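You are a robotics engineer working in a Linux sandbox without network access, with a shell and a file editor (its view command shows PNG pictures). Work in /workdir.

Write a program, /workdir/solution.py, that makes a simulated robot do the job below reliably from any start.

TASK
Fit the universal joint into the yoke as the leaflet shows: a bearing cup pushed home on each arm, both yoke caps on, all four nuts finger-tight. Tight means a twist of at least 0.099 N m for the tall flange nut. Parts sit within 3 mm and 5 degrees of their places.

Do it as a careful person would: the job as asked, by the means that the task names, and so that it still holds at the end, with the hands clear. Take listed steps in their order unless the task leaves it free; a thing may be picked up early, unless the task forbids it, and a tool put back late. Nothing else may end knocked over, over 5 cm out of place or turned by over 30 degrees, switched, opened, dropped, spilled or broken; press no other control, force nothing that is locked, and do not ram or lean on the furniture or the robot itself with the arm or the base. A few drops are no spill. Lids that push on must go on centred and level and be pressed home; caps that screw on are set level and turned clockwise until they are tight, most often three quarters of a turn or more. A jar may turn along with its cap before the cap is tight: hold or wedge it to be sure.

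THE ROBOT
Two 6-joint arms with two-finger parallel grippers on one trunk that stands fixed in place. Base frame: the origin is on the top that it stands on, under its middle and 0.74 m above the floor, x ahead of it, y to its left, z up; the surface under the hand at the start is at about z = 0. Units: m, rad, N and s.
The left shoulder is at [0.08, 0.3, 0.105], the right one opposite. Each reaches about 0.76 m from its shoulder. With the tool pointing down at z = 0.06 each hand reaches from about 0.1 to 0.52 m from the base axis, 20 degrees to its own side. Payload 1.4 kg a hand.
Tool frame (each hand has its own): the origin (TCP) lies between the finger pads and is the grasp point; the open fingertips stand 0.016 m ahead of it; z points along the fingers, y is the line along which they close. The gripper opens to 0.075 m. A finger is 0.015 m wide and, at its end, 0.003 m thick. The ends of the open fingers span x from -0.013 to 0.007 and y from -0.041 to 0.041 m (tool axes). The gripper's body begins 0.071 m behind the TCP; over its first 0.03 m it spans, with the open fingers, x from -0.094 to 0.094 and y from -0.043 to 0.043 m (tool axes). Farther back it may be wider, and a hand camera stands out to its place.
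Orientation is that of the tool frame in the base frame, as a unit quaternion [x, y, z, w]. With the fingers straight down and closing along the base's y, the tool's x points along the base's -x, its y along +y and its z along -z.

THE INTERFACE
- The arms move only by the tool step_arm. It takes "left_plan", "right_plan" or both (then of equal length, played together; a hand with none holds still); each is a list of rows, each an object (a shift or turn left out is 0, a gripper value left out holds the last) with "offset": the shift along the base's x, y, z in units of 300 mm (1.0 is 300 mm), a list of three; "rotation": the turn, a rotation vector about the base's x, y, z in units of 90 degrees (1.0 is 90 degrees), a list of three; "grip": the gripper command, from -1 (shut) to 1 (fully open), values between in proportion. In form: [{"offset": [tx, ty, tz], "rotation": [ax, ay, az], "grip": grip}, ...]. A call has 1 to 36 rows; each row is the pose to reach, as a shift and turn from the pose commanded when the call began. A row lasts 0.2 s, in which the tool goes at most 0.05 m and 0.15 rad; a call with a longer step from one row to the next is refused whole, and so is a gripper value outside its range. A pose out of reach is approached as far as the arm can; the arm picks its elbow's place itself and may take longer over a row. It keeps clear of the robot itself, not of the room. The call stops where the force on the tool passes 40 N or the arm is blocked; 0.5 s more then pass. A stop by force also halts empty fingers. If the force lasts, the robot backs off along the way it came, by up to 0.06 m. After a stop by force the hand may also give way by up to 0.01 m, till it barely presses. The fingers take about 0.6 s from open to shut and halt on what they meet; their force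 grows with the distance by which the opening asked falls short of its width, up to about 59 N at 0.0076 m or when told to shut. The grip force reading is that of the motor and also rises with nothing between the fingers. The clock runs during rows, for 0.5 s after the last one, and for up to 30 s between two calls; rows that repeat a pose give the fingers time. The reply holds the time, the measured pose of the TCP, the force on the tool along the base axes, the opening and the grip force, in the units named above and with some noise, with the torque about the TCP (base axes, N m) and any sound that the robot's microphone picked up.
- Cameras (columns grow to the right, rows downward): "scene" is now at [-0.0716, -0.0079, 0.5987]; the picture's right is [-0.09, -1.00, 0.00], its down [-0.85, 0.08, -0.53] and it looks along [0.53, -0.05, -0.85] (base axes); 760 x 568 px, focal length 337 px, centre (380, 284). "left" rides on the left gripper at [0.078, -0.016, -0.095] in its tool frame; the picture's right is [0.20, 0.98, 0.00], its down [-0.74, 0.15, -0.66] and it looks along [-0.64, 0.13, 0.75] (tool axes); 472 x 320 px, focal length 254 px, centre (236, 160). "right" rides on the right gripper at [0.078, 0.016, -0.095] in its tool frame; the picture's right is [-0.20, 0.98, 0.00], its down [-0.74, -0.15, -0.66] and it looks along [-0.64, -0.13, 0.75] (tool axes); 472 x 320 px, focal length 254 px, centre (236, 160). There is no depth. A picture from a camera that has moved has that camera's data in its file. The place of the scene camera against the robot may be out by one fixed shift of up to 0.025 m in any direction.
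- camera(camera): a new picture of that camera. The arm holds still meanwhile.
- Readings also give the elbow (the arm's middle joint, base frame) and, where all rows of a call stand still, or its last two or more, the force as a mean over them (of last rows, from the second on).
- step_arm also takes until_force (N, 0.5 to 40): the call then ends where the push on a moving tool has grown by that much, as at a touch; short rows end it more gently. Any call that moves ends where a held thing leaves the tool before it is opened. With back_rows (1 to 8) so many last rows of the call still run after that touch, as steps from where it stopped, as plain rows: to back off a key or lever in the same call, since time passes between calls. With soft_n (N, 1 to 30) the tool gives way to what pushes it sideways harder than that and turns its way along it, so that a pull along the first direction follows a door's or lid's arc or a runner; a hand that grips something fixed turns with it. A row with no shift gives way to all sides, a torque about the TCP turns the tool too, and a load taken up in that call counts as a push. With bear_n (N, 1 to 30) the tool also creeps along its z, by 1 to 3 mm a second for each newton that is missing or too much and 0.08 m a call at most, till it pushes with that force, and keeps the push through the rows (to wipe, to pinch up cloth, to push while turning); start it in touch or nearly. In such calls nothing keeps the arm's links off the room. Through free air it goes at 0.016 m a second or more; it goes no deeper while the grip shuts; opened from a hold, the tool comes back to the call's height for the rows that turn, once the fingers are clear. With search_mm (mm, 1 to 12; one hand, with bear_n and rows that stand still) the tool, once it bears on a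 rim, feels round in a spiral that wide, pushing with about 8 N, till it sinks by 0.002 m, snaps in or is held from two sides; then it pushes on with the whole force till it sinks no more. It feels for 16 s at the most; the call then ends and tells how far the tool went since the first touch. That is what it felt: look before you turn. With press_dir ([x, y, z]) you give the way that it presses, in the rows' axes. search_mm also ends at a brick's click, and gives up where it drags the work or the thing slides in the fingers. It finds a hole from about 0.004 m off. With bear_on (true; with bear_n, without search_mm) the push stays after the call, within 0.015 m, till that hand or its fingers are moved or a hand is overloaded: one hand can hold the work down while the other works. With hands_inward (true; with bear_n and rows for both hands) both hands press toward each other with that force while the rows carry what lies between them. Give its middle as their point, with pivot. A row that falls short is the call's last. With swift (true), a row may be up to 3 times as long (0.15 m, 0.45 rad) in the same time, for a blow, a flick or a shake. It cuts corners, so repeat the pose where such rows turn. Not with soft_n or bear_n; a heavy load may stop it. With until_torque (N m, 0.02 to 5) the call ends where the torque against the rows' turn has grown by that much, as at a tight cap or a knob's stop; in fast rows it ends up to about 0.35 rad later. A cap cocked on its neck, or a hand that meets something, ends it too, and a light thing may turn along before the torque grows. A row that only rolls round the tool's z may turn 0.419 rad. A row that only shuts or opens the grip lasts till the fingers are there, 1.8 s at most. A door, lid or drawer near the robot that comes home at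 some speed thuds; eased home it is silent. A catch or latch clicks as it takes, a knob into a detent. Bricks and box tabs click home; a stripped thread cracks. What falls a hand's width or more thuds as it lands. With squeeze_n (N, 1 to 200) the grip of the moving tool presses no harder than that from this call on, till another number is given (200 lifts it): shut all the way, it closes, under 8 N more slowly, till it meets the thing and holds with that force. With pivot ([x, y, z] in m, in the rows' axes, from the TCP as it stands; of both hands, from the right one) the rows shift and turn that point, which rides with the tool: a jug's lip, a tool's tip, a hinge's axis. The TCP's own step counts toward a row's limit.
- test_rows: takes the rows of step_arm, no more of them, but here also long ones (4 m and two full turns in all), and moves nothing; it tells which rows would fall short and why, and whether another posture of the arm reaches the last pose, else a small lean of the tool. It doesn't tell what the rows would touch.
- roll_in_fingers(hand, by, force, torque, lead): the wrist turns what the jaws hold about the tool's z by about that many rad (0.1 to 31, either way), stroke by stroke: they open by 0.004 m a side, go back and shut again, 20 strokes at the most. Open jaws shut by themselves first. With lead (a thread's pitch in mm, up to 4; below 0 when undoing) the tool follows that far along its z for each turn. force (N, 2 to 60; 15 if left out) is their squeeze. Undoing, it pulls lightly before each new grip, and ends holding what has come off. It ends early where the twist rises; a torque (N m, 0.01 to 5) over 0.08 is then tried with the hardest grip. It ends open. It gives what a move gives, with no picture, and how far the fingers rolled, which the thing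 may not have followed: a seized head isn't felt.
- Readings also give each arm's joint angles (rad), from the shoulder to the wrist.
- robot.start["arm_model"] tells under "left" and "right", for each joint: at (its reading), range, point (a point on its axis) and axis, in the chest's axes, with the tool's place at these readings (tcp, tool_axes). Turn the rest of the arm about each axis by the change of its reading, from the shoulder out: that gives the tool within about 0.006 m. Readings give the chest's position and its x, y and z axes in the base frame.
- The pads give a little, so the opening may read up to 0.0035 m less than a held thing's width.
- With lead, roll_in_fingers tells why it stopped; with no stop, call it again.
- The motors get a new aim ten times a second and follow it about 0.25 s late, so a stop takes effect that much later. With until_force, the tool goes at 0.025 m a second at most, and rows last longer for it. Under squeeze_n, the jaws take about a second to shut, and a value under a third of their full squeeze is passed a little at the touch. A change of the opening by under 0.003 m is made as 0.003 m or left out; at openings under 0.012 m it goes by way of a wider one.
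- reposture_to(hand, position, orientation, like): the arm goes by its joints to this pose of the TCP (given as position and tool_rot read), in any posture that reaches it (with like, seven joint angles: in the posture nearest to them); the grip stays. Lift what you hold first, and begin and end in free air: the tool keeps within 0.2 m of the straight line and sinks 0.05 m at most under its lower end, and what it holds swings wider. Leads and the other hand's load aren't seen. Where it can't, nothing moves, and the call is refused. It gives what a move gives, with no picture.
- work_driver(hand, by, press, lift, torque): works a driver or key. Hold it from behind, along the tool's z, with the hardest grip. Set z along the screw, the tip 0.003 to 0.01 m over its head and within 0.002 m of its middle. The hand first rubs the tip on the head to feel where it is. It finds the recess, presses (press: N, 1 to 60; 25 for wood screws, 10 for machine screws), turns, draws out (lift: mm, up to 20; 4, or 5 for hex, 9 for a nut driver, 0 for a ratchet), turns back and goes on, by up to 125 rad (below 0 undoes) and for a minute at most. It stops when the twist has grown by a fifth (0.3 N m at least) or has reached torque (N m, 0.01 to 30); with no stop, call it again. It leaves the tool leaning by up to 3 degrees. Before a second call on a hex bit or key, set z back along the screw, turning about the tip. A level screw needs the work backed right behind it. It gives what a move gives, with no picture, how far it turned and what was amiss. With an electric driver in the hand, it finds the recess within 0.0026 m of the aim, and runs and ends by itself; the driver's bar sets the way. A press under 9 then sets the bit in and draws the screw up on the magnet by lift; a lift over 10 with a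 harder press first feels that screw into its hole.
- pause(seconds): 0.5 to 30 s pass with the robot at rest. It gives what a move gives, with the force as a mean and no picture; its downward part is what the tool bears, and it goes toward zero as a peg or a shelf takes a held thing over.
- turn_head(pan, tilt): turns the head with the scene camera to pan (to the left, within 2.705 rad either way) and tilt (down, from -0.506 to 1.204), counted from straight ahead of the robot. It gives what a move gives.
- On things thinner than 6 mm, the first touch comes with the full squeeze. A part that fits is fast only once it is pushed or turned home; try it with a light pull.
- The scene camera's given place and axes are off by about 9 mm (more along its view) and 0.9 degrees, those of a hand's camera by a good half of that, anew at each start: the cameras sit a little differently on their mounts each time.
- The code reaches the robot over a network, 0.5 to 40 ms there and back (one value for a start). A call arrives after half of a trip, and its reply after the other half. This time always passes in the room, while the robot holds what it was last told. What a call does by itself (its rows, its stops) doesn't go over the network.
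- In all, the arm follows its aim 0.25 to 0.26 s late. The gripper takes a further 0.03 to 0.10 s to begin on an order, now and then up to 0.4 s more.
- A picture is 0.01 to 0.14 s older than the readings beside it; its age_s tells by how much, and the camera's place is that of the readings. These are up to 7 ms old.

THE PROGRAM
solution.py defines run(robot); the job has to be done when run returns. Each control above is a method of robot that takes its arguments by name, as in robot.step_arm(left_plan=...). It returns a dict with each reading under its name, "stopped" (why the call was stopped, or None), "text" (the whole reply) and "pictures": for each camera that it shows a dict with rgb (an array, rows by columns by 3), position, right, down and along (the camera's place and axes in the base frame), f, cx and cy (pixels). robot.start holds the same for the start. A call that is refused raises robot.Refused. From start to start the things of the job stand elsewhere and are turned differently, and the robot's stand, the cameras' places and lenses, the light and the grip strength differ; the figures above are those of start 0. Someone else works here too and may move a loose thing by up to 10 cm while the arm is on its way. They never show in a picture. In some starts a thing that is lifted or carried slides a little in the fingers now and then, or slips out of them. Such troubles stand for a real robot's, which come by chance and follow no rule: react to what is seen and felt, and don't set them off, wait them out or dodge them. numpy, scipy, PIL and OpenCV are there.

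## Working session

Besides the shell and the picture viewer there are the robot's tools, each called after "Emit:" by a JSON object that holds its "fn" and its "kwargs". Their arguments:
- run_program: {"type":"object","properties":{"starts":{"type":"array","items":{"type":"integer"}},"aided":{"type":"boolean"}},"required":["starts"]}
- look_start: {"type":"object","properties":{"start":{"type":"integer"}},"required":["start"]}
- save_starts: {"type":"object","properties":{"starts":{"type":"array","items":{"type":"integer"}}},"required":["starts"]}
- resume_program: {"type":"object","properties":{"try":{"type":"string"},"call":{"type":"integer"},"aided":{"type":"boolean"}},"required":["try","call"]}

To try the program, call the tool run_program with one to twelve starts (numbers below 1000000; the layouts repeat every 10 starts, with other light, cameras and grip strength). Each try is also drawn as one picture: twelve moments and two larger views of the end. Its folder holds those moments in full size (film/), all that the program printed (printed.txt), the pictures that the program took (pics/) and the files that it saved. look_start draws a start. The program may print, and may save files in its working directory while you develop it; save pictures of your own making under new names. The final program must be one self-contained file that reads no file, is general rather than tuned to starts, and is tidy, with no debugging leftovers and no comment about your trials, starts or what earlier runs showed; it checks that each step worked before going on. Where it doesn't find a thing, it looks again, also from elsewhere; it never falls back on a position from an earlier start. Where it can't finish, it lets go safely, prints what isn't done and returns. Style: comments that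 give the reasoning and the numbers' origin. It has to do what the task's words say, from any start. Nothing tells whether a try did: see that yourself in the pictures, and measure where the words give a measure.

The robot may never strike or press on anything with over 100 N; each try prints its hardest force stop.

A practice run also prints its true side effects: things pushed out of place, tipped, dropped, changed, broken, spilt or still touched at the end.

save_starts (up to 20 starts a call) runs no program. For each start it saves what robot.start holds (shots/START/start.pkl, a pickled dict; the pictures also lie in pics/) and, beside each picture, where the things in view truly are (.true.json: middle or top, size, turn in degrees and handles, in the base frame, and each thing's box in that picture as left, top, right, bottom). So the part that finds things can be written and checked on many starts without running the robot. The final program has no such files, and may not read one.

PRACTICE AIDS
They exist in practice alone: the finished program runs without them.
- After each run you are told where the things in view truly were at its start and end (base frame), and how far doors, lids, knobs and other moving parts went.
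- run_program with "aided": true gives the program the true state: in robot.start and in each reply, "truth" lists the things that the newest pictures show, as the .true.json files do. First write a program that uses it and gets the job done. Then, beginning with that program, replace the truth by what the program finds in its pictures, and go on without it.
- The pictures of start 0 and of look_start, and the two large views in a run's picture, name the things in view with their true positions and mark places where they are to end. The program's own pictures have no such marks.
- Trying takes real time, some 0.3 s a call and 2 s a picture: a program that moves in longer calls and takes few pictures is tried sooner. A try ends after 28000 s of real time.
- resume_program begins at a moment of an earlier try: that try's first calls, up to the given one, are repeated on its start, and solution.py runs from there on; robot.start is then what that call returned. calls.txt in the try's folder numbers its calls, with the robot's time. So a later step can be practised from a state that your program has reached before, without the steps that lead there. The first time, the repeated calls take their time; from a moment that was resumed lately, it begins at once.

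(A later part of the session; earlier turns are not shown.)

View /workdir/v/a.png

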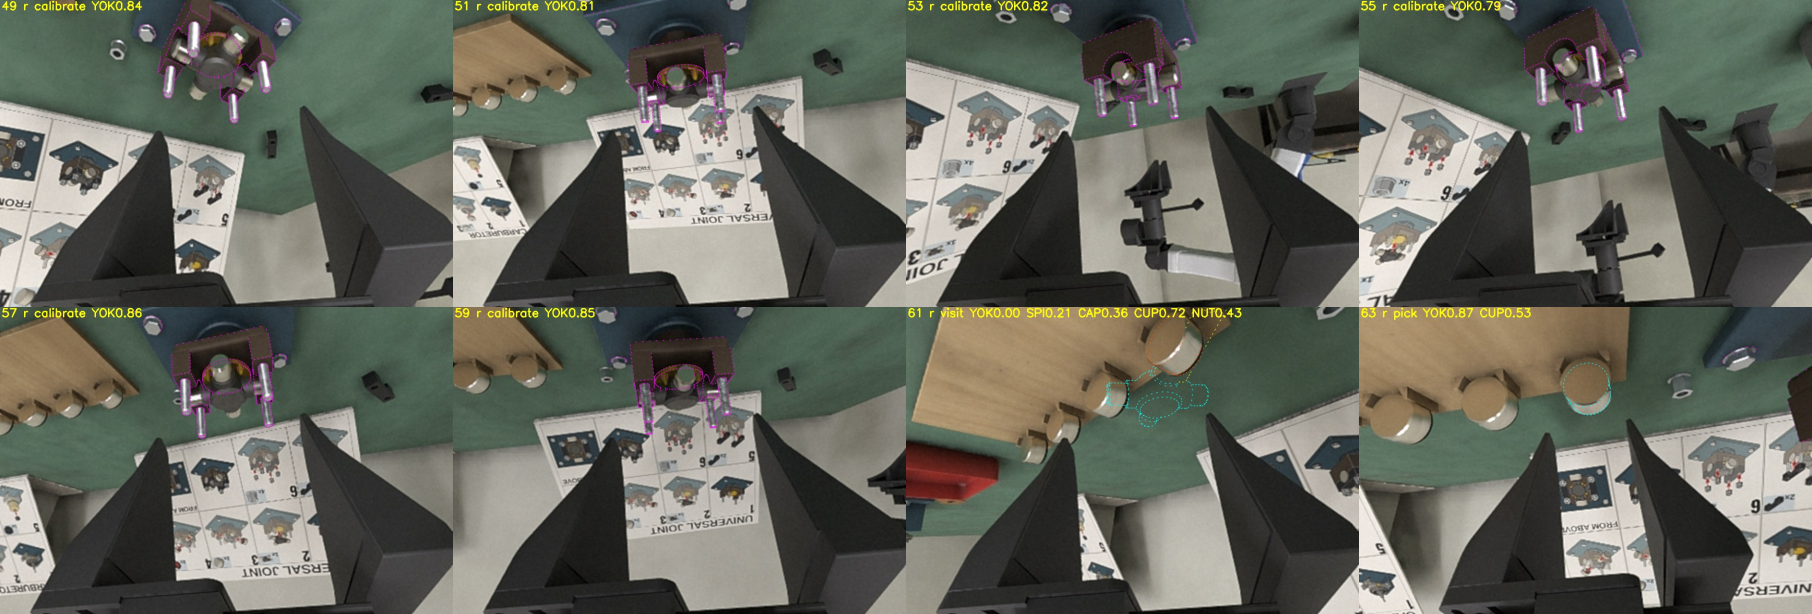

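```bash
cd /workdir; head -30 runs/030_start9/calls.txt | cut -c1-150; cat runs/030_start9/pics/007_left.json; sed -n 150,330p runs/030_start9/log.txt | grep -E "identify|relocate|open_to|PRINT" | cut -c1-200
```

```text
1 2.2 s turn_head
2 2.2 s camera
3 4.4 s turn_head
4 4.4 s camera
5 10.7 s step_arm
6 10.7 s camera
7 14.6 s step_arm
8 14.7 s camera
9 16.9 s step_arm
10 16.9 s camera
11 20.9 s step_arm
12 20.9 s camera
13 22.5 s step_arm
14 22.6 s camera
15 24.3 s step_arm
16 24.4 s camera
17 26.4 s step_arm
18 26.5 s camera
19 31.1 s step_arm
20 31.2 s camera
21 33.0 s step_arm
22 33.0 s camera
23 34.6 s step_arm
24 34.6 s camera
25 36.7 s step_arm
26 38.6 s step_arm
27 38.7 s camera
28 44.8 s step_arm
29 44.8 s camera
30 46.0 s step_arm
{"position": [0.188, 0.0314, 0.1998], "right": [0.8972, 0.4301, -0.1009], "down": [0.2322, -0.2647, 0.9359], "along": [0.3758, -0.8631, -0.3374], "f": 254.3, "cx": 236.0, "cy": 160.0, "age_s": 0.027}[73]    identify  [325.2 -461.6 8.0] -> cup[305.9 -466.8 13.5 0.0 0.0 2.2] truth [-8 -2 8] y-86.0 t90 (1.9s) 
[75]    relocate -> [318.4 -472.1 14.1 0.0 -0.2 4.8] (0.1s) truth [-20 3 8] y-86.0 t90
[77]    relocate -> [313.5 -468.1 14.9 0.0 -0.1 7.3] (0.1s) truth [-15 -1 7] y-86.0 t90
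[79]    relocate -> [325.5 -465.6 13.8 0.0 -0.1 11.0] (0.1s) truth [-27 -3 8] y-86.0 t90
[81] PRINT Working on the cup of the first saddle: the cup is no longer where it was.
[83]    identify  [181.5 -201.8 8.0] -> nut[179.3 -210.9 6.5 0.0 0.0 39.6] truth [-0 -2 0] y-51.0 t0 (2.0s) 
[85]    identify  [334.4 -226.1 8.0] -> nut[333.0 -231.6 6.5 0.0 0.0 1.3] truth [-1 -1 0] y-88.0 t0 (2.0s) 
[89]    identify  [326.3 -399.3 8.0] -> cup[298.1 -412.7 13.5 0.0 0.0 6.3] truth [-3 -1 8] y-84.0 t90 (2.0s) 
[91] PRINT Working on the cup of the first saddle: the cup is no longer where it was.
[93]    identify  [285.7 -168.1 8.0] ->  (0.7s) 
[95]    identify  [295.9 -284.7 8.0] -> cup[287.2 -299.4 13.5 0.0 0.0 7.9] truth [-1 -2 8] y-84.0 t90 (1.9s) 
[97]    relocate -> [320.4 -299.2 15.0 0.0 -0.1 15.6] (0.1s) truth [-34 -3 7] y-84.0 t90
[99] PRINT Working on the cup of the first saddle: the cup is no longer where it was.
[101]    identify  [312.1 -295.0 8.0] -> cup[294.7 -300.4 13.5 0.0 0.0 5.7] truth [-9 -1 9] y-84.0 t90 (2.0s) 
[103]    relocate -> [289.9 -302.3 14.3 -0.0 0.1 5.0] (0.1s) truth [-4 1 8] y-84.0 t90
[105]    relocate -> [290.9 -302.5 15.0 0.0 -0.0 6.9] (0.1s) truth [-5 1 7] y-84.0 t90
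[107]    relocate -> [291.5 -302.0 14.9 0.0 -0.1 5.8] (0.1s) truth [-5 0 7] y-84.0 t90
[108]    open_to 0 ->  (0.0s) at[290.5 -301.4 26.9 10.2 -179.5 0.2] w=27.3 g=30.1 F=[-4.8, -0.9, 0.3] M=[0.15, -0.11, -0.05]
[109]    open_to 0.0410 ->  (0.0s) at[290.6 -302.0 26.9 9.8 -179.5 0.1] w=41.3 g=0.0 F=[-1.5, -1.4, 0.8] M=[0.04, 0.0, 0.03]
[110] PRINT Working on the cup of the first saddle: the fingers did not close on the cup as they should.
[112]    relocate -> [287.7 -302.6 14.7 -0.0 0.1 8.5] (0.1s) truth [-2 -0 7] y-84.0 t90
[114]    relocate -> [288.4 -302.5 14.8 0.0 -0.1 7.6] (0.1s) truth [-2 -0 7] y-84.0 t90
[116]    relocate -> [288.9 -303.8 15.2 0.0 -0.1 5.4] (0.1s) truth [-3 1 7] y-84.0 t90
[117]    open_to 0 ->  (0.0s) at[289.9 -303.1 27.9 11.3 -169.3 1.0] w=27.3 g=32.4 F=[1.5, -0.3, 2.8] M=[0.02, -0.05, 0.02]
[118]    open_to 0.0410 ->  (0.0s) at[289.7 -303.3 27.7 11.3 -169.2 1.0] w=41.3 g=0.1 F=[-2.4, 0.4, -0.3] M=[0.01, 0.02, -0.02]
[119] PRINT Working on the cup of the first saddle: the fingers did not close on the cup as they should.
[121]    relocate -> [293.1 -303.6 14.6 0.0 -0.4 9.6] (0.1s) truth [-7 -0 7] y-83.0 t90
[123]    relocate -> [297.8 -303.8 14.2 0.0 -0.0 5.1] (0.1s) truth [-12 0 8] y-83.0 t90
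[125]    relocate -> [300.4 -304.1 13.5 0.0 -0.1 5.1] (0.1s) truth [-14 0 9] y-83.0 t90
[127]    relocate -> [299.3 -304.2 14.3 0.0 -0.1 5.9] (0.1s) truth [-13 0 8] y-83.0 t90
[128]    open_to 0 ->  (0.0s) at[292.3 -304.3 27.3 -7.3 159.6 1.8] w=27.3 g=32.9 F=[2.7, 0.1, 1.2] M=[0.06, 0.04, 0.05]
[129]    open_to 0.0410 ->  (0.0s) at[292.3 -305.0 27.2 -7.2 159.7 1.2] w=41.3 g=0.1 F=[0.4, 0.7, -0.5] M=[-0.01, 0.03, 0.02]
[130] PRINT Working on the cup of the first saddle: the fingers did not close on the cup as they should.
[132]    relocate -> [305.0 -306.0 14.8 0.0 -0.2 8.5] (0.1s) truth [-19 1 7] y-84.0 t90
[134] PRINT Working on the cup of the first saddle: the cup is no longer where it was.
[136]    identify  [288.6 -167.9 8.0] ->  (0.7s) 
[138]    identify  [304.2 -292.7 8.0] -> cup[287.3 -304.5 13.5 0.0 0.0 7.2] truth [-1 -0 8] y-84.0 t90 (2.1s) 
[140]    relocate -> [323.4 -300.8 14.1 0.0 -0.1 10.8] (0.1s) truth [-37 -4 8] y-84.0 t90
[142] PRINT Working on the cup of the first saddle: the cup is no longer where it was.
[144]    identify  [315.1 -299.1 8.0] -> cup[296.4 -303.1 13.5 0.0 0.0 6.1] truth [-10 -2 8] y-84.0 t90 (2.2s) 
```

```bash
cd /workdir; ls; wc -l src/*.py
```

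```text
__pycache__
old
pics
runs
shots
solution.py
src
start0
tools
v
   295 src/arm.py
   247 src/bench.py
   133 src/dbg.py
    28 src/draw.py
   185 src/geo.py
   385 src/job.py
   108 src/kinds.py
   182 src/parts.py
   258 src/plan.py
   185 src/scout.py
   225 src/vision.py
  2231 total
```

```bash
cd /workdir; cat src/geo.py src/parts.py src/kinds.py
```

```text
import copy
import itertools
import math

import cv2
import numpy as np
from scipy import ndimage
from scipy.optimize import least_squares
from scipy.sparse.csgraph import dijkstra
from scipy.spatial import ConvexHull
from scipy.spatial.transform import Rotation

MM = 0.001
DEG = math.pi / 180
EX, EY, EZ = np.eye(3)


# ---------------------------------------------------------------- poses (4 x 4)

def turn(vector):
    return Rotation.from_rotvec(np.array(vector, float)).as_matrix()


def turn_vector(matrix):
    return Rotation.from_matrix(matrix).as_rotvec()


def pose(place=(0, 0, 0), axes=None):
    T = np.eye(4)
    T[:3, 3] = place
    if axes is not None:
        T[:3, :3] = axes
    return T


def spin(vector):
    return pose(axes=turn(vector))


def lying_at(place, yaw):
    return pose(place, turn(yaw * EZ))


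def inverse(T):
    return pose(-T[:3, :3].T @ T[:3, 3], T[:3, :3].T)


def carry(T, points):
    return np.asarray(points, float) @ T[:3, :3].T + T[:3, 3]


def carry_each(poses, points):
    return np.asarray(points, float) @ poses[..., :3, :3].swapaxes(-1, -2) + poses[..., None, :3, 3]


def gap(A, B):
    """Shift and turn (six numbers, outer axes) that take pose A to pose B."""
    return np.r_[B[:3, 3] - A[:3, 3], turn_vector(B[:3, :3] @ A[:3, :3].T)]


def nudged(T, step):
    """The pose whose gap from T is step."""
    return pose(T[:3, 3] + step[:3], turn(step[3:]) @ T[:3, :3])


def size(vector):
    return float(np.linalg.norm(vector))


def unit(vectors):
    vectors = np.asarray(vectors, float)
    return vectors / (np.linalg.norm(vectors, axis=-1, keepdims=True) + 1e-12)


def wrap(angle, period=2 * math.pi):
    return (angle + period / 2) % period - period / 2


def heading(vector):
    return math.atan2(vector[1], vector[0])


def circle(centre, axis, radius, count, arc=(0, 360)):
    """Points round an axis. Round a level axis the arc from 0 to 180 degrees is the lower half."""
    u = unit(np.cross(axis, EZ if abs(unit(axis)[2]) < 0.9 else EY))
    angles = (arc[0] + (np.arange(count)[:, None] + 0.5) / count * (arc[1] - arc[0])) * DEG
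    return np.add(centre, radius * (np.cos(angles) * u + np.sin(angles) * np.cross(unit(axis), u)))


def grid(*axes):
    return np.array(list(itertools.product(*axes)), float)


def belief(shift_mm, turn_deg, axes=np.eye(3)):
    """How firmly a pose is known (inverse covariance), from its spreads along and about the axes."""
    spreads = np.r_[np.ones(3) * shift_mm * MM, np.ones(3) * turn_deg * DEG]
    both = np.kron(np.eye(2), axes)
    return both @ np.diag(spreads ** -2.0) @ both.T


# ---------------------------------------------------------------- shapes

class Shape:
    """A part as a camera sees it: edges to look for, convex pieces that hide things. Given in mm."""

    def __init__(self):
        self.points, self.tangents = np.zeros((0, 3)), np.zeros((0, 3))
        self.weights, self.radii = np.zeros(0), np.zeros(0)
        self.pieces = []        # the corners and the face planes of each
        self.planes, self.first_plane, self.corners = np.zeros((0, 4)), [], np.zeros((0, 3))
        self.reach = 0.0
        self.spots, self.spot_colours = np.zeros((0, 3)), []

    def _edge(self, points, tangents, weight, radius=0.0):
        count = len(points)
        self.points = np.vstack([self.points, np.asarray(points) * MM])
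        self.tangents = np.vstack([self.tangents, np.broadcast_to(unit(tangents), (count, 3))])
        self.weights = np.r_[self.weights, np.full(count, weight)]
        self.radii = np.r_[self.radii, np.full(count, radius * MM)]

    def line(self, a, b, count, weight=1.0, radius=0.0):
        a, b = np.array(a, float), np.array(b, float)
        self._edge(a + np.outer((np.arange(count) + 0.7) / (count + 0.4), b - a), b - a, weight, radius)

    def ring(self, centre, axis, radius, count, weight=1.0, arc=(0, 360)):
        points = circle(centre, axis, radius, count, arc)
        self._edge(points, np.cross(axis, points - centre), weight)

    def flanks(self, a, b, radius, count, weight=1.0):
        """The two outlines of a cylinder; they move round it with the eye."""
        for side in (1, -1):
            self.line(a, b, count, weight, side * radius)

    def paint(self, colour, spots):
        """Points of the surface that have a telling colour."""
        self.spots = np.vstack([self.spots, np.array(spots, float) * MM])
        self.spot_colours += [colour] * len(spots)

    def solid(self, corners):
        corners = np.array(corners, float) * MM
        planes = np.unique(ConvexHull(corners).equations.round(7), axis=0)
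        self.pieces.append((corners, planes))
        self.first_plane.append(len(self.planes))
        self.planes, self.corners = np.vstack([self.planes, planes]), np.vstack([self.corners, corners])
        self.reach = np.linalg.norm(self.corners, axis=1).max()

    def block(self, xs, ys, zs):
        self.solid(grid(xs, ys, zs))

    def rod(self, a, b, radius, end_radius=None, sides=12):
        axis = np.subtract(b, a)
        self.solid(np.vstack([circle(a, axis, radius, sides), circle(b, axis, end_radius or radius, sides)]))

    def outline(self, eye):
        """Edge points as seen from the eye (in the part's frame)."""
        to_eye = eye - self.points
        to_eye -= self.tangents * (to_eye * self.tangents).sum(1, keepdims=True)
        sine = np.clip(np.abs(self.radii) / (np.linalg.norm(to_eye, axis=1) + 1e-9), 0, 1)[:, None]
        to_eye, radii = unit(to_eye), self.radii[:, None]
        return self.points + radii * np.sqrt(1 - sine ** 2) * np.cross(self.tangents, to_eye) + np.abs(radii) * sine * to_eye

    def hides(self, eye, points, margin):
        """Which points are behind or in a piece, grown by the margin, as seen from the eye."""
        if not len(points):
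            return np.zeros(0, bool)
        depth = (points @ self.planes[:, :3].T + self.planes[:, 3] - margin).astype(np.float32)
        slope = ((eye - points) @ self.planes[:, :3].T).astype(np.float32)
        with np.errstate(divide="ignore", invalid="ignore"):
            crossing = -depth / slope
        enter = np.maximum.reduceat(np.where(slope < 0, crossing, 0), self.first_plane, axis=1)
        leave = np.minimum.reduceat(np.where(slope >= 0, crossing, 1), self.first_plane, axis=1)
        return (np.maximum(enter, 0) < np.minimum(leave, 1)).any(1)

    def distance(self, points):
        """A lower bound of each point's distance from the part, below 0 inside it."""
        points = np.ascontiguousarray(points.T, np.float32)
        nearest = np.full(points.shape[1], np.inf, np.float32)
        for corners, planes in self.pieces:
            low, high = (limit.astype(np.float32)[:, None] for limit in (corners.min(0), corners.max(0)))
            distance = np.sqrt((np.maximum(np.maximum(low - points, points - high), 0) ** 2).sum(0))
            close = np.flatnonzero(distance <= np.maximum(nearest, 0))       # only there do the faces matter
            faces = (planes[:, :3].astype(np.float32) @ points[:, close] + planes[:, 3:].astype(np.float32)).max(0)
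            distance[close] = np.where(distance[close] > 0, np.maximum(distance[close], faces), faces)
            nearest = np.minimum(nearest, distance)
        return nearest


# The measures below (mm) are those of the kit and of the gripper, taken from close pictures.
# The yoke's frame: origin on the bench under its middle, x from saddle to saddle, z up.
AXIS_HEIGHT = 66        # top of the saddles, and the height of the seated spider's arms
STUD_X, STUD_Y, STUD_TOP = 33, 23, 97
PLATE_TOP, BOARD_TOP = 10, 8
ARM_END = 38.5          # half the spider's span
CUP_HALF, CUP_RADIUS = 8.2, 13.5
CAP_HEIGHT, NUT_HEIGHT = 19, 13


def yoke_shape():
    s, top = Shape(), AXIS_HEIGHT
    s.block((-70, 70), (-52, 52), (0, PLATE_TOP))
    s.rod((0, 0, PLATE_TOP), (0, 0, 32), 24)
    s.block((-40.5, 40.5), (-32.5, 32.5), (32, 42))
    s.rod((0, 0, top - 15.7), (0, 0, top - 12.5), 22.6, sides=24)
    s.ring((0, 0, top - 12.5), EZ, 22.6, 48)
    s.ring((0, 0, top - 15.7), EZ, 22.6, 48)
    s.paint("yellow", np.vstack([circle((0, 0, top - 12.5), EZ, r, 12) for r in (8, 18)]))
    s.paint("blue", np.vstack([grid((-64, -48, 48, 64), (-20, 0, 20), [PLATE_TOP]),
                               grid((-36, -12, 12, 36), (-45, 45), [PLATE_TOP])]))
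    for a in (1, -1):
        s.line((-69.7, a * 51.8, 8.6), (69.7, a * 51.8, 8.6), 24)
        s.line((a * 69.7, -51.8, 8.6), (a * 69.7, 51.8, 8.6), 18)
        s.line((-40, a * 32.7, 34), (40, a * 32.7, 34), 14, 0.4)
        s.line((a * 40.7, -32, 34), (a * 40.7, 32, 34), 12, 0.4)
        s.block((a * 25, a * 41), (-32.8, 32.8), (42, top - 14))
        for x in (25, 41):
            s.ring((a * x, 0, top), EX, 14, 14, arc=(10, 170))
        for b in (1, -1):
            foot, head = (a * STUD_X, b * STUD_Y, top), (a * STUD_X, b * STUD_Y, STUD_TOP - 1)
            s.rod(foot, head, 4)
            s.flanks(foot, head, 4, 10)
            s.ring(foot, EZ, 4, 10)
            s.ring(head + EZ, EZ, 3, 10)
            s.paint("bright", np.linspace(foot, head, 5)[1:])
            pin = np.array([a * 14.55, b * 14.55, top - 12.5])
            s.rod(pin, pin + 9 * EZ, 2.6, sides=8)
            s.flanks(pin, pin + 5 * EZ, 2.6, 2, 0.5)
            s.rod((a * 56, b * 38, PLATE_TOP), (a * 56, b * 38, 15), 7.5, sides=8)
            s.ring((a * 56, b * 38, 11), EZ, 8.3, 14, 0.5)
            s.paint("bright", [(a * 56, b * 38, 15)])
            s.block((a * 25, a * 41), (b * 14, b * 32.8), (42, top))
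            s.solid([(a * x, b * y, top - z) for x in (25, 41) for y, z in ((3, 14), (14, 14), (14, 4))])
            s.paint("brown", grid((a * 27, a * 39), (b * 16.5, b * 30), [top]))
            for x in (25, 41):
                s.line((a * x, b * 14, top), (a * x, b * 32.8, top), 6)
                s.line((a * x, b * 32.8, 42), (a * x, b * 32.8, top), 7)
            for y in (14, 32.8):
                s.line((a * 25, b * y, top), (a * 41, b * y, top), 5)
    return s


def spider_shape():
    s = Shape()
    s.rod(-9.5 * EZ, 9.5 * EZ, 17, sides=16)
    for face in (EZ, -EZ):
        s.rod(9.5 * face, 12 * face, 17, 14.5, sides=16)
        s.ring(12 * face, EZ, 14.5, 28, 0.5)
        s.ring(9.5 * face, EZ, 17, 28)
        s.paint("dull", np.vstack([circle(12 * face, EZ, r, 8) for r in (5, 11)]))
    for arm in (EX, -EX, EY, -EY):
        s.rod(12 * arm, 24 * arm, 10)
        s.rod(24 * arm, (ARM_END - 1.6) * arm, 8)
        s.flanks(16 * arm, 24 * arm, 10, 3)
        s.flanks(24 * arm, (ARM_END - 1.6) * arm, 8, 5)
        s.ring(24 * arm, arm, 10, 16, 0.5)
        s.ring(24 * arm, arm, 8, 16)
        s.ring((ARM_END - 1.6) * arm, arm, 8, 14, 0.5)
        s.ring(ARM_END * arm, arm, 6.6, 14)
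        s.paint("dull", circle(21 * arm, arm, 10, 8))
        s.paint("bright", np.vstack([circle(x * arm, arm, 8, 10) for x in (27, 33)]))
    return s


def cup_shape():
    """The mouth, with its black seal, faces +x."""
    s, end, seal = Shape(), CUP_HALF * EX, (CUP_HALF - 2.6) * EX
    s.rod(-end, seal, CUP_RADIUS, sides=20)
    s.rod(seal, end, 13, sides=20)
    s.flanks(-end, seal, CUP_RADIUS, 7)
    s.ring(-end, EX, CUP_RADIUS, 36)
    s.ring(seal, EX, CUP_RADIUS, 36)
    s.ring(end, EX, 13, 36)
    s.paint("dark", np.vstack([circle((seal + end) / 2, EX, 13, 24), circle(end, EX, 11, 12)]))
    s.paint("bright", np.vstack([circle(x * EX, EX, CUP_RADIUS, 16) for x in (-5, 2)]))
    return s


def cap_shape():
    """The origin lies in the middle of the block; the arch opens to -z."""
    s, h = Shape(), CAP_HEIGHT / 2
    s.block((-33, 33), (-8, 8), (14 - h, h))
    s.paint("dark", np.vstack([grid(np.linspace(-30, 30, 11), (-5, 5), [h]), grid((-29, -18, 18, 29), (-5, 5), [-h]),
                               grid((-29, -18, 18, 29), (-8, 8), (-5, 5))]))
    for a in (1, -1):
        s.block((a * 14, a * 33), (-8, 8), (-h, h))
        s.solid([(a * x, y, z - h) for y in (-8, 8) for x, z in ((3, 14), (14, 14), (14, 4))])
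        s.line((-33, a * 7.9, h), (33, a * 7.9, h), 24)
        s.ring((0, a * 7.9, -h), EY, 14, 16, arc=(190, 350))
        for z in (-h, h):
            s.line((a * 33, -8, z), (a * 33, 8, z), 6)
            s.ring((a * STUD_Y, 0, z), EZ, 4.35, 16)
        for b in (1, -1):
            s.line((a * 33, b * 7.9, -h), (a * 33, b * 7.9, h), 6)
            s.line((a * 14, b * 7.9, -h), (a * 33, b * 7.9, -h), 6)
    return s


def nut_shape():
    """The origin lies at half height; the flange is at -z and two flats face along y."""
    s, h = Shape(), NUT_HEIGHT / 2
    corners = [7.45 * np.array([math.cos(k * 60 * DEG), math.sin(k * 60 * DEG), 0]) for k in range(7)]
    s.rod(-h * EZ, (1 - h) * EZ, 8.2)
    s.solid([corner + z * EZ for corner in corners for z in (1 - h, h)])
    s.ring(h * EZ, EZ, 4, 20)
    s.ring(-h * EZ, EZ, 4, 20)
    s.ring((0.7 - h) * EZ, EZ, 8.2, 28)
    for a, b in zip(corners, corners[1:]):
        s.line(a + h * EZ, b + h * EZ, 4)
        s.line(a + (2 - h) * EZ, a + h * EZ, 4, 0.5)
        s.paint("grey", [(a + b) / 2 + z * EZ for z in (-1, 3)])
    for z in (-h, h):
        s.paint("grey", circle(z * EZ, EZ, 5.4, 12))
        s.paint("dull", circle(z * EZ, EZ, 1.8, 8))
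    return s


# A finger's sections from the tip back: z, front x, back x, inner face's y, outer face's y.
FINGER_SECTIONS = ((14.8, 5.9, -4.8, 0.1, 2.8), (4.8, 6.1, -14.3, 0.1, 4.6), (-5.2, 6, -23, 0.4, 6.3),
                   (-18.2, 6.5, -34.7, 1.2, 9.4), (-33.2, 6.5, -48.4, 2.2, 16), (-49.2, 6.4, -62.6, 3.1, 22.6))


def finger_shape(side):
    """One finger in the tool's frame, as it stands when the gripper is shut."""
    s = Shape()
    sections = [np.array([(front, side * inner, z), (front, side * outer, z), (back, side * inner, z),
                          (back, side * (0.4 * inner + 0.6 * outer), z)])
                for z, front, back, inner, outer in FINGER_SECTIONS]
    s.line(sections[0][0], sections[0][1], 2, 2)
    s.line(sections[0][0], sections[0][2], 4)
    for a, b in zip(sections, sections[1:]):
        s.solid(np.vstack([a, b]))
        s.line(a[1], b[1], 7)
        s.line(a[2], b[2], 7)
        s.paint("dull", [(a + b).mean(0) / 2 * [0, 1, 1] + 6.6 * EX])
    s.block((-94, 7), (side * 3, side * 25), (-72, -49))
    return s


def finger_skin():
    """Points on the finger at +y, close enough together that no stud fits between them.

    It is taken as a plain wedge, a little fuller than it looks.
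    """
    points = []
    for z in (16, 12, 7, 1, -5, -11, -17, -24, -32, -40, -48):
        back, outer = np.interp(z, (-48, 12.5, 16), (-62, -7, -7)), np.interp(z, (-48, 16), (22, 2.6))
        points += list(np.linspace((7, outer, z), (back, outer, z), 2 + int((7 - back) / 7)))
        points += [(7, 0, z), (back, 0, z)]
    return np.array(points) * MM


def cradle_shape():
    """The rails that a cup lies between on the parts board, in the cup's frame."""
    s = Shape()
    s.block((-13, 13), (-14, 14), (-22, -6.5))
    return s


def leaflet_shape():
    """The leaflet on its stand, as a wedge. It faces -y; the origin is under its middle."""
    s = Shape()
    s.solid([(x, y, z) for x in (-210, 210) for y, z in ((-96, 0), (40, 265), (60, 265), (96, 0))])
    return s


CRADLE, LEAFLET, FINGER_SKIN = cradle_shape(), leaflet_shape(), finger_skin()
YOKE, SPIDER, CUP, CAP, NUT = yoke_shape(), spider_shape(), cup_shape(), cap_shape(), nut_shape()
FINGERS = {side: finger_shape(side) for side in (1, -1)}


# ---------------------------------------------------------------- how the parts lie and are held

def hanging(yaw, pitch=0.0):
    """Axes of a tool that points down, its camera looking toward yaw; pitch leans the fingers that way."""
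    return turn(yaw * EZ) @ turn(-pitch * EY) @ np.diag([-1.0, 1, -1])


def finger_points(width):
    one = FINGER_SKIN + width / 2 * EY
    return np.vstack([one, one * [1, -1, 1]])


class Grasps:
    """Poses of the tool in a part's frame, the part's width between the pads, and what speaks against each."""

    def __init__(self, entries):
        self.poses, self.widths, self.costs = (np.array(column, float) for column in zip(*entries))

    def tilted(self, angle):
        """The same with the part turned about the line between the pads."""
        return Grasps(zip([spin(angle * T[:3, 1]) @ T for T in self.poses], self.widths, self.costs))


def pinches(yaw, contacts, pitches=range(0, 360, 10), spots=((0, 12), (3.5, 12.6), (-3.5, 12.6))):
    """Tool poses that put a spot of the pads, 3 to 4 mm inside their edge, on a point of the part."""
    return [pose(np.array(contact) * MM - axes @ (x, 0, z) * MM, axes) for contact in contacts for x, z in spots
            for axes in (hanging(yaw * DEG, pitch * DEG) for pitch in pitches)]


def cup_grasps():
    """The pads touch a cup along a line; under 5 mm of it the cup would tip in them."""
    line = np.outer(np.linspace(-CUP_HALF, CUP_HALF - 2.6, 70), EX) * MM       # a point each 0.2 mm
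    for T in pinches(0, [(x, 0, 0) for x in (-6.3, -2, 3)]):
        x, _, z = carry(inverse(T), line).T / MM
        covered = 0.2 * np.sum((np.abs(x) < 7) & (z < 15.8))
        if covered > 5:
            yield T, 2 * CUP_RADIUS * MM, 6 / covered - 0.4


def cap_grasps():
    """Across the bridge or a leg; or end to end, which leaves the fingers only 4 mm a side to spare."""
    for T in pinches(0, [(0, 0, 6.3), (19, 0, 3), (-19, 0, 3)]):
        yield T, 16 * MM, 0.0
    for T in pinches(90, [(0, 0, 0)]):
        yield T, 66 * MM, 0.8


def nut_grasps():
    """By two flats, or less well by two corners; 1.5 mm above the middle the tips stay off the flange."""
    for yaw, width, cost in ((0, 13, 0.0), (90, 15, 1.0)):
        for T in pinches(yaw, [(0, 0, 1.5)]):
            yield T, width * MM, cost + 0.3 * (1 + T[2, 2])


def spider_grasps():
    """Only a leaning pad's corner gets down to the hub between two arms. Held by an arm, it may droop."""
    for T in pinches(0, [(30, 0, 0)], spots=[(0, 11)]):
        yield T, 16 * MM, 2.0
    for pitch in (35, 40, 45):
        for T in pinches(45, [(-0.7, -0.7, 3)], [pitch], [(7, 15.8)]):
            yield T, 34 * MM, abs(pitch - 40) / 20


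def pushes():
    """Poses of the shut fingers with their tips, and nothing else, against the plane x = 0 from behind."""
    skin = finger_points(0)
    for lean, azimuth, twist in grid((0, 20, 40, 55, 65, 80), range(0, 360, 30), range(0, 360, 30)) * DEG:
        axes = turn(azimuth * EX) @ hanging(0, math.pi / 2 - lean) @ turn(twist * EZ)
        points = skin @ axes.T
        foremost = points[:, 0] > points[:, 0].max() - 0.5 * MM
        if skin[foremost, 2].min() > 15 * MM:
            yield pose(-points[foremost].mean(0), axes), 0.0, 0.0


class Kind:
    """A kind of part. Each rest is (turn vector in degrees, height in mm, degrees of yaw after which it repeats).

    Put down leaning by one of the tilts, half of what would topple it, it still falls on the face meant.
    """

    def __init__(self, name, shape, area, symmetries, rests, tilts, grasps):
        self.name, self.shape, self.area = name, shape, area * MM * MM     # what it covers of the bench
        self.tilts = [0.0] + [sign * tilt * DEG for tilt in tilts for sign in (1, -1)]
        self.symmetries, self.grasps = np.array(symmetries), Grasps(grasps)
        self.rests = [(pose(height * MM * EZ, turn(np.array(vector) * DEG)), period * DEG) for vector, height, period in rests]

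    def at_rest(self, place):
        """The rest on the bare bench that is nearest to a pose."""
        options = [(rest, place @ symmetry) for rest, _ in self.rests for symmetry in self.symmetries]
        rest, place = max(options, key=lambda option: option[0][2, :3] @ option[1][2, :3])
        return lying_at(place[:3, 3] * [1, 1, 0], turn_vector(place[:3, :3] @ rest[:3, :3].T)[2]) @ rest


def turns_about(axis, count):
    return [spin(2 * math.pi * k / count * axis) for k in range(count)]


SPIDERS = Kind("spider", SPIDER, 2800, [a @ b for a in turns_about(EZ, 4) for b in turns_about(EX, 2)],
               [((0, 0, 0), 12, 90)], [], spider_grasps())
CUPS = Kind("cup", CUP, 700, turns_about(EX, 24),
            [((0, 0, 0), CUP_RADIUS, 360), ((0, -90, 0), CUP_HALF, 15), ((0, 90, 0), CUP_HALF, 15)], [17], cup_grasps())
CAPS = Kind("cap", CAP, 1700, turns_about(EZ, 2),
            [((0, 0, 0), CAP_HEIGHT / 2, 180), ((180, 0, 0), CAP_HEIGHT / 2, 180), ((90, 0, 0), 8, 360)], [20], cap_grasps())
NUTS = Kind("nut", NUT, 280, turns_about(EZ, 6),
            [((0, 0, 0), NUT_HEIGHT / 2, 60), ((180, 0, 0), NUT_HEIGHT / 2, 60), ((90, 0, 0), 7, 360)], [15, 28], nut_grasps())
KINDS, PUSHES = (SPIDERS, CAPS, CUPS, NUTS), Grasps(pushes())
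```

```bash
cd /workdir; cat src/vision.py
```

```text
# ---------------------------------------------------------------- pictures

# Tints as (log red/blue, log green/the other two), counted from the bench's green: that takes
# out each camera's colour cast, and being ratios they do not change in a shadow.
TINTS = {"green": (0, 0), "wood": (0.52, -0.13), "yellow": (1.53, 0.32), "blue": (-0.45, -0.13),
         "brown": (0.45, -0.23), "grey": (0.12, -0.18)}
BALL = unit(np.delete(grid(*[(-1, 0, 1)] * 3), 13, axis=0))     # 26 points of a unit ball


class Match:
    """A shape's pose in a picture, the share of its edges that were found, and how firm the pose is."""

    def __init__(self, place, share, count, firmness):
        self.place, self.share, self.count, self.firmness = place, share, count, firmness


class Picture:
    def __init__(self, shot, bench_tint=None):
        self.smooth = cv2.GaussianBlur(shot["rgb"].astype(np.float32), (0, 0), 0.6)
        self.f, self.centre = shot["f"], np.array([shot["cx"], shot["cy"]]) - 0.5
        self.extent = np.array(self.smooth.shape[1::-1])
        u, _, v = np.linalg.svd(np.array([shot["right"], shot["down"], shot["along"]]).T)
        self.told = pose(shot["position"], u @ v)
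        self.camera = self.told
        self.in_front = []      # (shape, pose in the camera's frame) of the camera's own fingers
        logs = np.log(self.smooth + 4)
        tint = np.dstack([logs[..., 0] - logs[..., 2], logs[..., 1] - (logs[..., 0] + logs[..., 2]) / 2])
        self.light = self.smooth.mean(2)
        bench = (tint[..., 1] > 0.13) & (np.abs(tint[..., 0] + 0.05) < 0.3) & (self.light > 40)
        if bench.mean() > 0.1:
            bench_tint = (np.median(tint[bench], axis=0), float(np.median(self.light[bench])))
        self.bench_tint = bench_tint or (np.array([-0.05, 0.19]), 90.0)
        self.tint = (tint - self.bench_tint[0]).astype(np.float32)
        self.light /= self.bench_tint[1]
        self._maps = {}

    def seen_from(self, camera):
        """The same picture, with nothing known to be in front, as if taken from another pose."""
        other = copy.copy(self)
        other.camera, other.in_front = camera, []
        return other

    def project(self, points):
        q = carry(inverse(self.camera), points)
        return q[..., :2] / np.maximum(q[..., 2:], 0.005) * self.f + self.centre

    def rays(self, pixels):
        flat = (np.asarray(pixels, float) - self.centre) / self.f
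        return np.concatenate([flat, np.ones_like(flat[..., :1])], -1) @ self.camera[:3, :3].T

    def on_level(self, pixels, height):
        """Where the rays through these pixels meet a level plane."""
        rays = self.rays(pixels)
        return self.camera[:3, 3] + rays * (height - self.camera[2, 3]) / np.minimum(rays[..., 2:], -0.02)

    def inside(self, pixels, border=3):
        return ((pixels > border) & (pixels < self.extent - 1 - border)).all(-1)

    def visible(self, points, others=()):
        """Which points are in the picture and behind neither the fingers nor the other things."""
        seen = self.inside(self.project(points)) & (carry(inverse(self.camera), points)[:, 2] > 0.02)
        for shape, place in self.fingers() + list(others):
            back, index = inverse(place), np.flatnonzero(seen)
            seen[index] = ~shape.hides(carry(back, self.camera[:3, 3]), carry(back, points[index]), 0.6 * MM)
        return seen

    def cover(self, solids=(), berth=0.0, balls=()):
        """Which pixels are covered by these (shape, pose), grown by the berth, or by these (centre, radius)."""
        mask, back = np.zeros(self.light.shape, np.uint8), inverse(self.camera)
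        hulls = [carry(place, corners)[:, None] + berth * BALL for shape, place in solids for corners, _ in shape.pieces]
        for hull in hulls + [centre + radius * BALL for centre, radius in balls]:
            hull = hull.reshape(-1, 3)
            if carry(back, hull)[:, 2].max() > 0.02:
                cv2.fillConvexPoly(mask, cv2.convexHull(self.project(hull).round().astype(np.int32)), 1)
        return mask > 0

    def fingers(self):
        return [(shape, self.camera @ T) for shape, T in self.in_front]

    def trace(self, shape, place, others=()):
        """The visible edge points of a shape: weights, places, pixels and normals in the picture."""
        eye = carry(inverse(place), self.camera[:3, 3])
        local = shape.outline(eye)
        index = np.flatnonzero(~shape.hides(eye, local, -0.3 * MM))
        index = index[self.visible(carry(place, local[index]), others)]
        points = carry(place, local[index])
        pixels = self.project(points)
        along = self.project(points + 1e-4 * shape.tangents[index] @ place[:3, :3].T) - pixels
        return shape.weights[index], points, pixels, unit(along[:, ::-1] * [1, -1])

    def nearest_edges(self, pixels, normals, reach):
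        """For each point: how far along its normal a colour step lies (pixels), and how clear it is."""
        steps = np.arange(-reach - 1, reach + 1.01, 0.5)
        line = pixels[:, None] + steps[:, None] * normals[:, None]
        side = normals[:, None, ::-1] * [1, -1]
        colours = sum(cv2.remap(self.smooth, (line + k * side).astype(np.float32), None, cv2.INTER_CUBIC,
                                borderMode=cv2.BORDER_REPLICATE) for k in (-1, 0, 1)) / 3
        slope = np.linalg.norm(colours[:, 2:] - colours[:, :-2], axis=2)
        middle, steps = slope[:, 1:-1], steps[2:-2]
        clear = middle / (middle + 6 + 0.08 * colours[:, 2:-2].mean(2))
        peak = (middle > slope[:, :-2]) & (middle >= slope[:, 2:])
        merit = peak * clear * np.exp(-0.5 * (steps / (0.6 * reach)) ** 2)
        rows, k = np.arange(len(pixels)), merit.argmax(1)
        a, b, c = slope[rows, k], slope[rows, k + 1], slope[rows, k + 2]
        found = merit[rows, k] > 0
        return found * (steps[k] + 0.25 * (a - c) / np.minimum(a - 2 * b + c, -1e-6)), found * clear[rows, k]

    def fit(self, pieces, start, expected, firmness, others=(), reaches=(4, 3, 2, 2)):
        """Move a rigid group of (shape, pose in the group) till its edges lie on the picture's.

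        Beside the edges, the expected pose pulls with the given firmness.
        """
        place, seen, share, count = start, np.zeros((6, 6)), 0.0, 0
        for reach in reaches:
            placed = [(shape, place @ T) for shape, T in pieces]
            traces = [self.trace(*one, placed[:k] + placed[k + 1:] + list(others)) for k, one in enumerate(placed)]
            weights, points, pixels, normals = (np.concatenate(column) for column in zip(*traces))
            if len(points) < 12:
                return Match(start, 0.0, 0, np.zeros((6, 6)))
            offsets, clear = self.nearest_edges(pixels, normals, reach)
            q = carry(inverse(self.camera), points)
            push = (np.c_[normals, -(normals * q[:, :2]).sum(1) / q[:, 2]] * self.f / q[:, 2:]) @ self.camera[:3, :3].T
            slopes = np.c_[push, np.cross(points - place[:3, 3], push)]
            step, pull = np.zeros(6), firmness @ gap(place, expected)
            for _ in range(5):
                left = offsets - slopes @ step
                trust = weights * clear ** 2 / (1 + (left / (0.2 * reach)) ** 2) / (0.25 * reach) ** 2
                seen = slopes.T @ (slopes * trust[:, None])
                step = np.linalg.solve(seen + firmness, slopes.T @ (trust * offsets) + pull)
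            place, count = nudged(place, step), len(points)
            share = float(np.average((np.abs(left) < 0.8) & (clear > 0.2), weights=weights))
        return Match(place, share, count, seen)

    def like(self, name, slack=1.0):
        """From 1 to 0: how near each pixel's tint is to a named one."""
        a, b = TINTS[name]
        spread = slack * (0.09 + 0.25 * abs(a)), slack * (0.055 + 0.2 * abs(b))
        return np.exp(-0.5 * (((self.tint[..., 0] - a) / spread[0]) ** 2 + ((self.tint[..., 1] - b) / spread[1]) ** 2))

    def map(self, name):
        """From 1 to below 0: how well each pixel suits a colour, or an edge in one of 8 directions."""
        if name not in self._maps:
            if name in range(8):
                gx, gy = (cv2.Sobel(self.smooth, cv2.CV_32F, *d) / 8 for d in ((1, 0), (0, 1)))
                xx, xy, yy = (gx * gx).sum(2), (gx * gy).sum(2), (gy * gy).sum(2)
                slope, angle = np.sqrt(xx + yy), 0.5 * np.arctan2(2 * xy, xx - yy)
                clear = slope / (slope + 6 + 0.08 * self.smooth.mean(2))
                for k in range(8):      # 0.27 is the mean of the eighth power of a cosine
                    aligned = clear * (np.cos(angle - k * math.pi / 8) ** 8 - 0.27)
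                    self._maps[k] = cv2.GaussianBlur(aligned.astype(np.float32), (0, 0), 0.8)
                return self._maps[name]
            if name == "ground":
                value = np.max([self.like(n) for n in ("green", "wood", "blue")], 0) * np.clip(self.light / 0.3, 0, 1)
            elif name == "dark":
                value = np.clip((0.65 - self.light) / 0.25, 0, 1) * self.like("grey", 2.2)
            elif name == "dull":
                value = np.clip((1.15 - self.light) / 0.4, 0, 1) * self.like("grey", 1.3)
            elif name == "bright":
                value = np.clip((self.light - 0.7) / 0.5, 0, 1) * self.like("grey", 1.6) * (1 - self.like("green"))
            else:
                value = self.like(name)
            self._maps[name] = (value - 0.5).astype(np.float32)
        return self._maps[name]

    def template(self, pieces, place, others=(), alone=False):
        """What the picture should show of a group: (map, pixel, weight), the weights adding up to 1 or 2.

        Alone: bench, board or plate should show all round it.
        """
        placed = [(shape, place @ T) for shape, T in pieces]
        edges, colours, rim = [], [], []
        for k, (shape, T) in enumerate(placed):
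            rest = placed[:k] + placed[k + 1:] + list(others)
            weights, points, pixels, normals = self.trace(shape, T, rest)
            directions = np.round(np.arctan2(normals[:, 1], normals[:, 0]) / (math.pi / 8)).astype(int) % 8
            edges += zip(directions.tolist(), pixels, weights)
            eye = carry(inverse(T), self.camera[:3, 3])
            spots = carry(T, shape.spots)
            seen = ~shape.hides(eye, shape.spots + 0.3 * MM * unit(eye - shape.spots), -0.2 * MM) & self.visible(spots, rest)
            colours += [(name, pixel, 1.0) for name, pixel, ok in zip(shape.spot_colours, self.project(spots), seen) if ok]
            if alone and len(points):
                beside = np.vstack([pixels[::3] + way * 3 * normals[::3] for way in (1, -1)])
                far = self.camera[:3, 3] + unit(self.rays(beside)) * (size(eye) + 0.05)
                free = ~shape.hides(eye, carry(inverse(T), far), 2 * size(eye) / self.f) & self.visible(far, rest)
                rim += [("ground", pixel, 1.0) for pixel in beside[free]]
        if len(edges) < 12:
            return []
        return [(name, pixel, share * weight / sum(entry[2] for entry in group))
                for group, share in ((edges, 1.0), (colours, 0.35), (rim, 0.2)) for name, pixel, weight in group]

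    def slide(self, template, radius):
        """The best score of a template within so many pixels of where it is, and the shift to there."""
        span = 2 * radius + 1
        scores, padded = np.zeros((span, span), np.float32), {}
        for name, pixel, weight in template:
            if name not in padded:
                padded[name] = np.pad(self.map(name), radius)
            x, y = int(pixel[0] + 0.5), int(pixel[1] + 0.5)
            scores += np.float32(weight) * padded[name][y:y + span, x:x + span]
        y, x = np.unravel_index(scores.argmax(), scores.shape)
        return float(scores[y, x]), np.array([x - radius, y - radius])

    def search(self, pieces, places, radius, others=(), alone=False, level=True):
        """Slide a group about each of the places; (score, pose), best first.

        Level: it keeps its height, else its distance from the camera.
        """
        results = []
        for place in places:
            template = self.template(pieces, place, others, alone)
            if template:
                score, shift = self.slide(template, radius)
                middle = np.mean([pixel for _, pixel, _ in template], axis=0)
                if level:
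                    moved = np.diff(self.on_level([middle, middle + shift], place[2, 3]), axis=0)[0]
                else:
                    moved = np.diff(self.rays([middle, middle + shift]), axis=0)[0] * carry(inverse(self.camera), place[:3, 3])[2]
                results.append((score, pose(moved) @ place))
        return sorted(results, key=lambda result: -result[0])


def single(shape):
    return [(shape, np.eye(4))]
```

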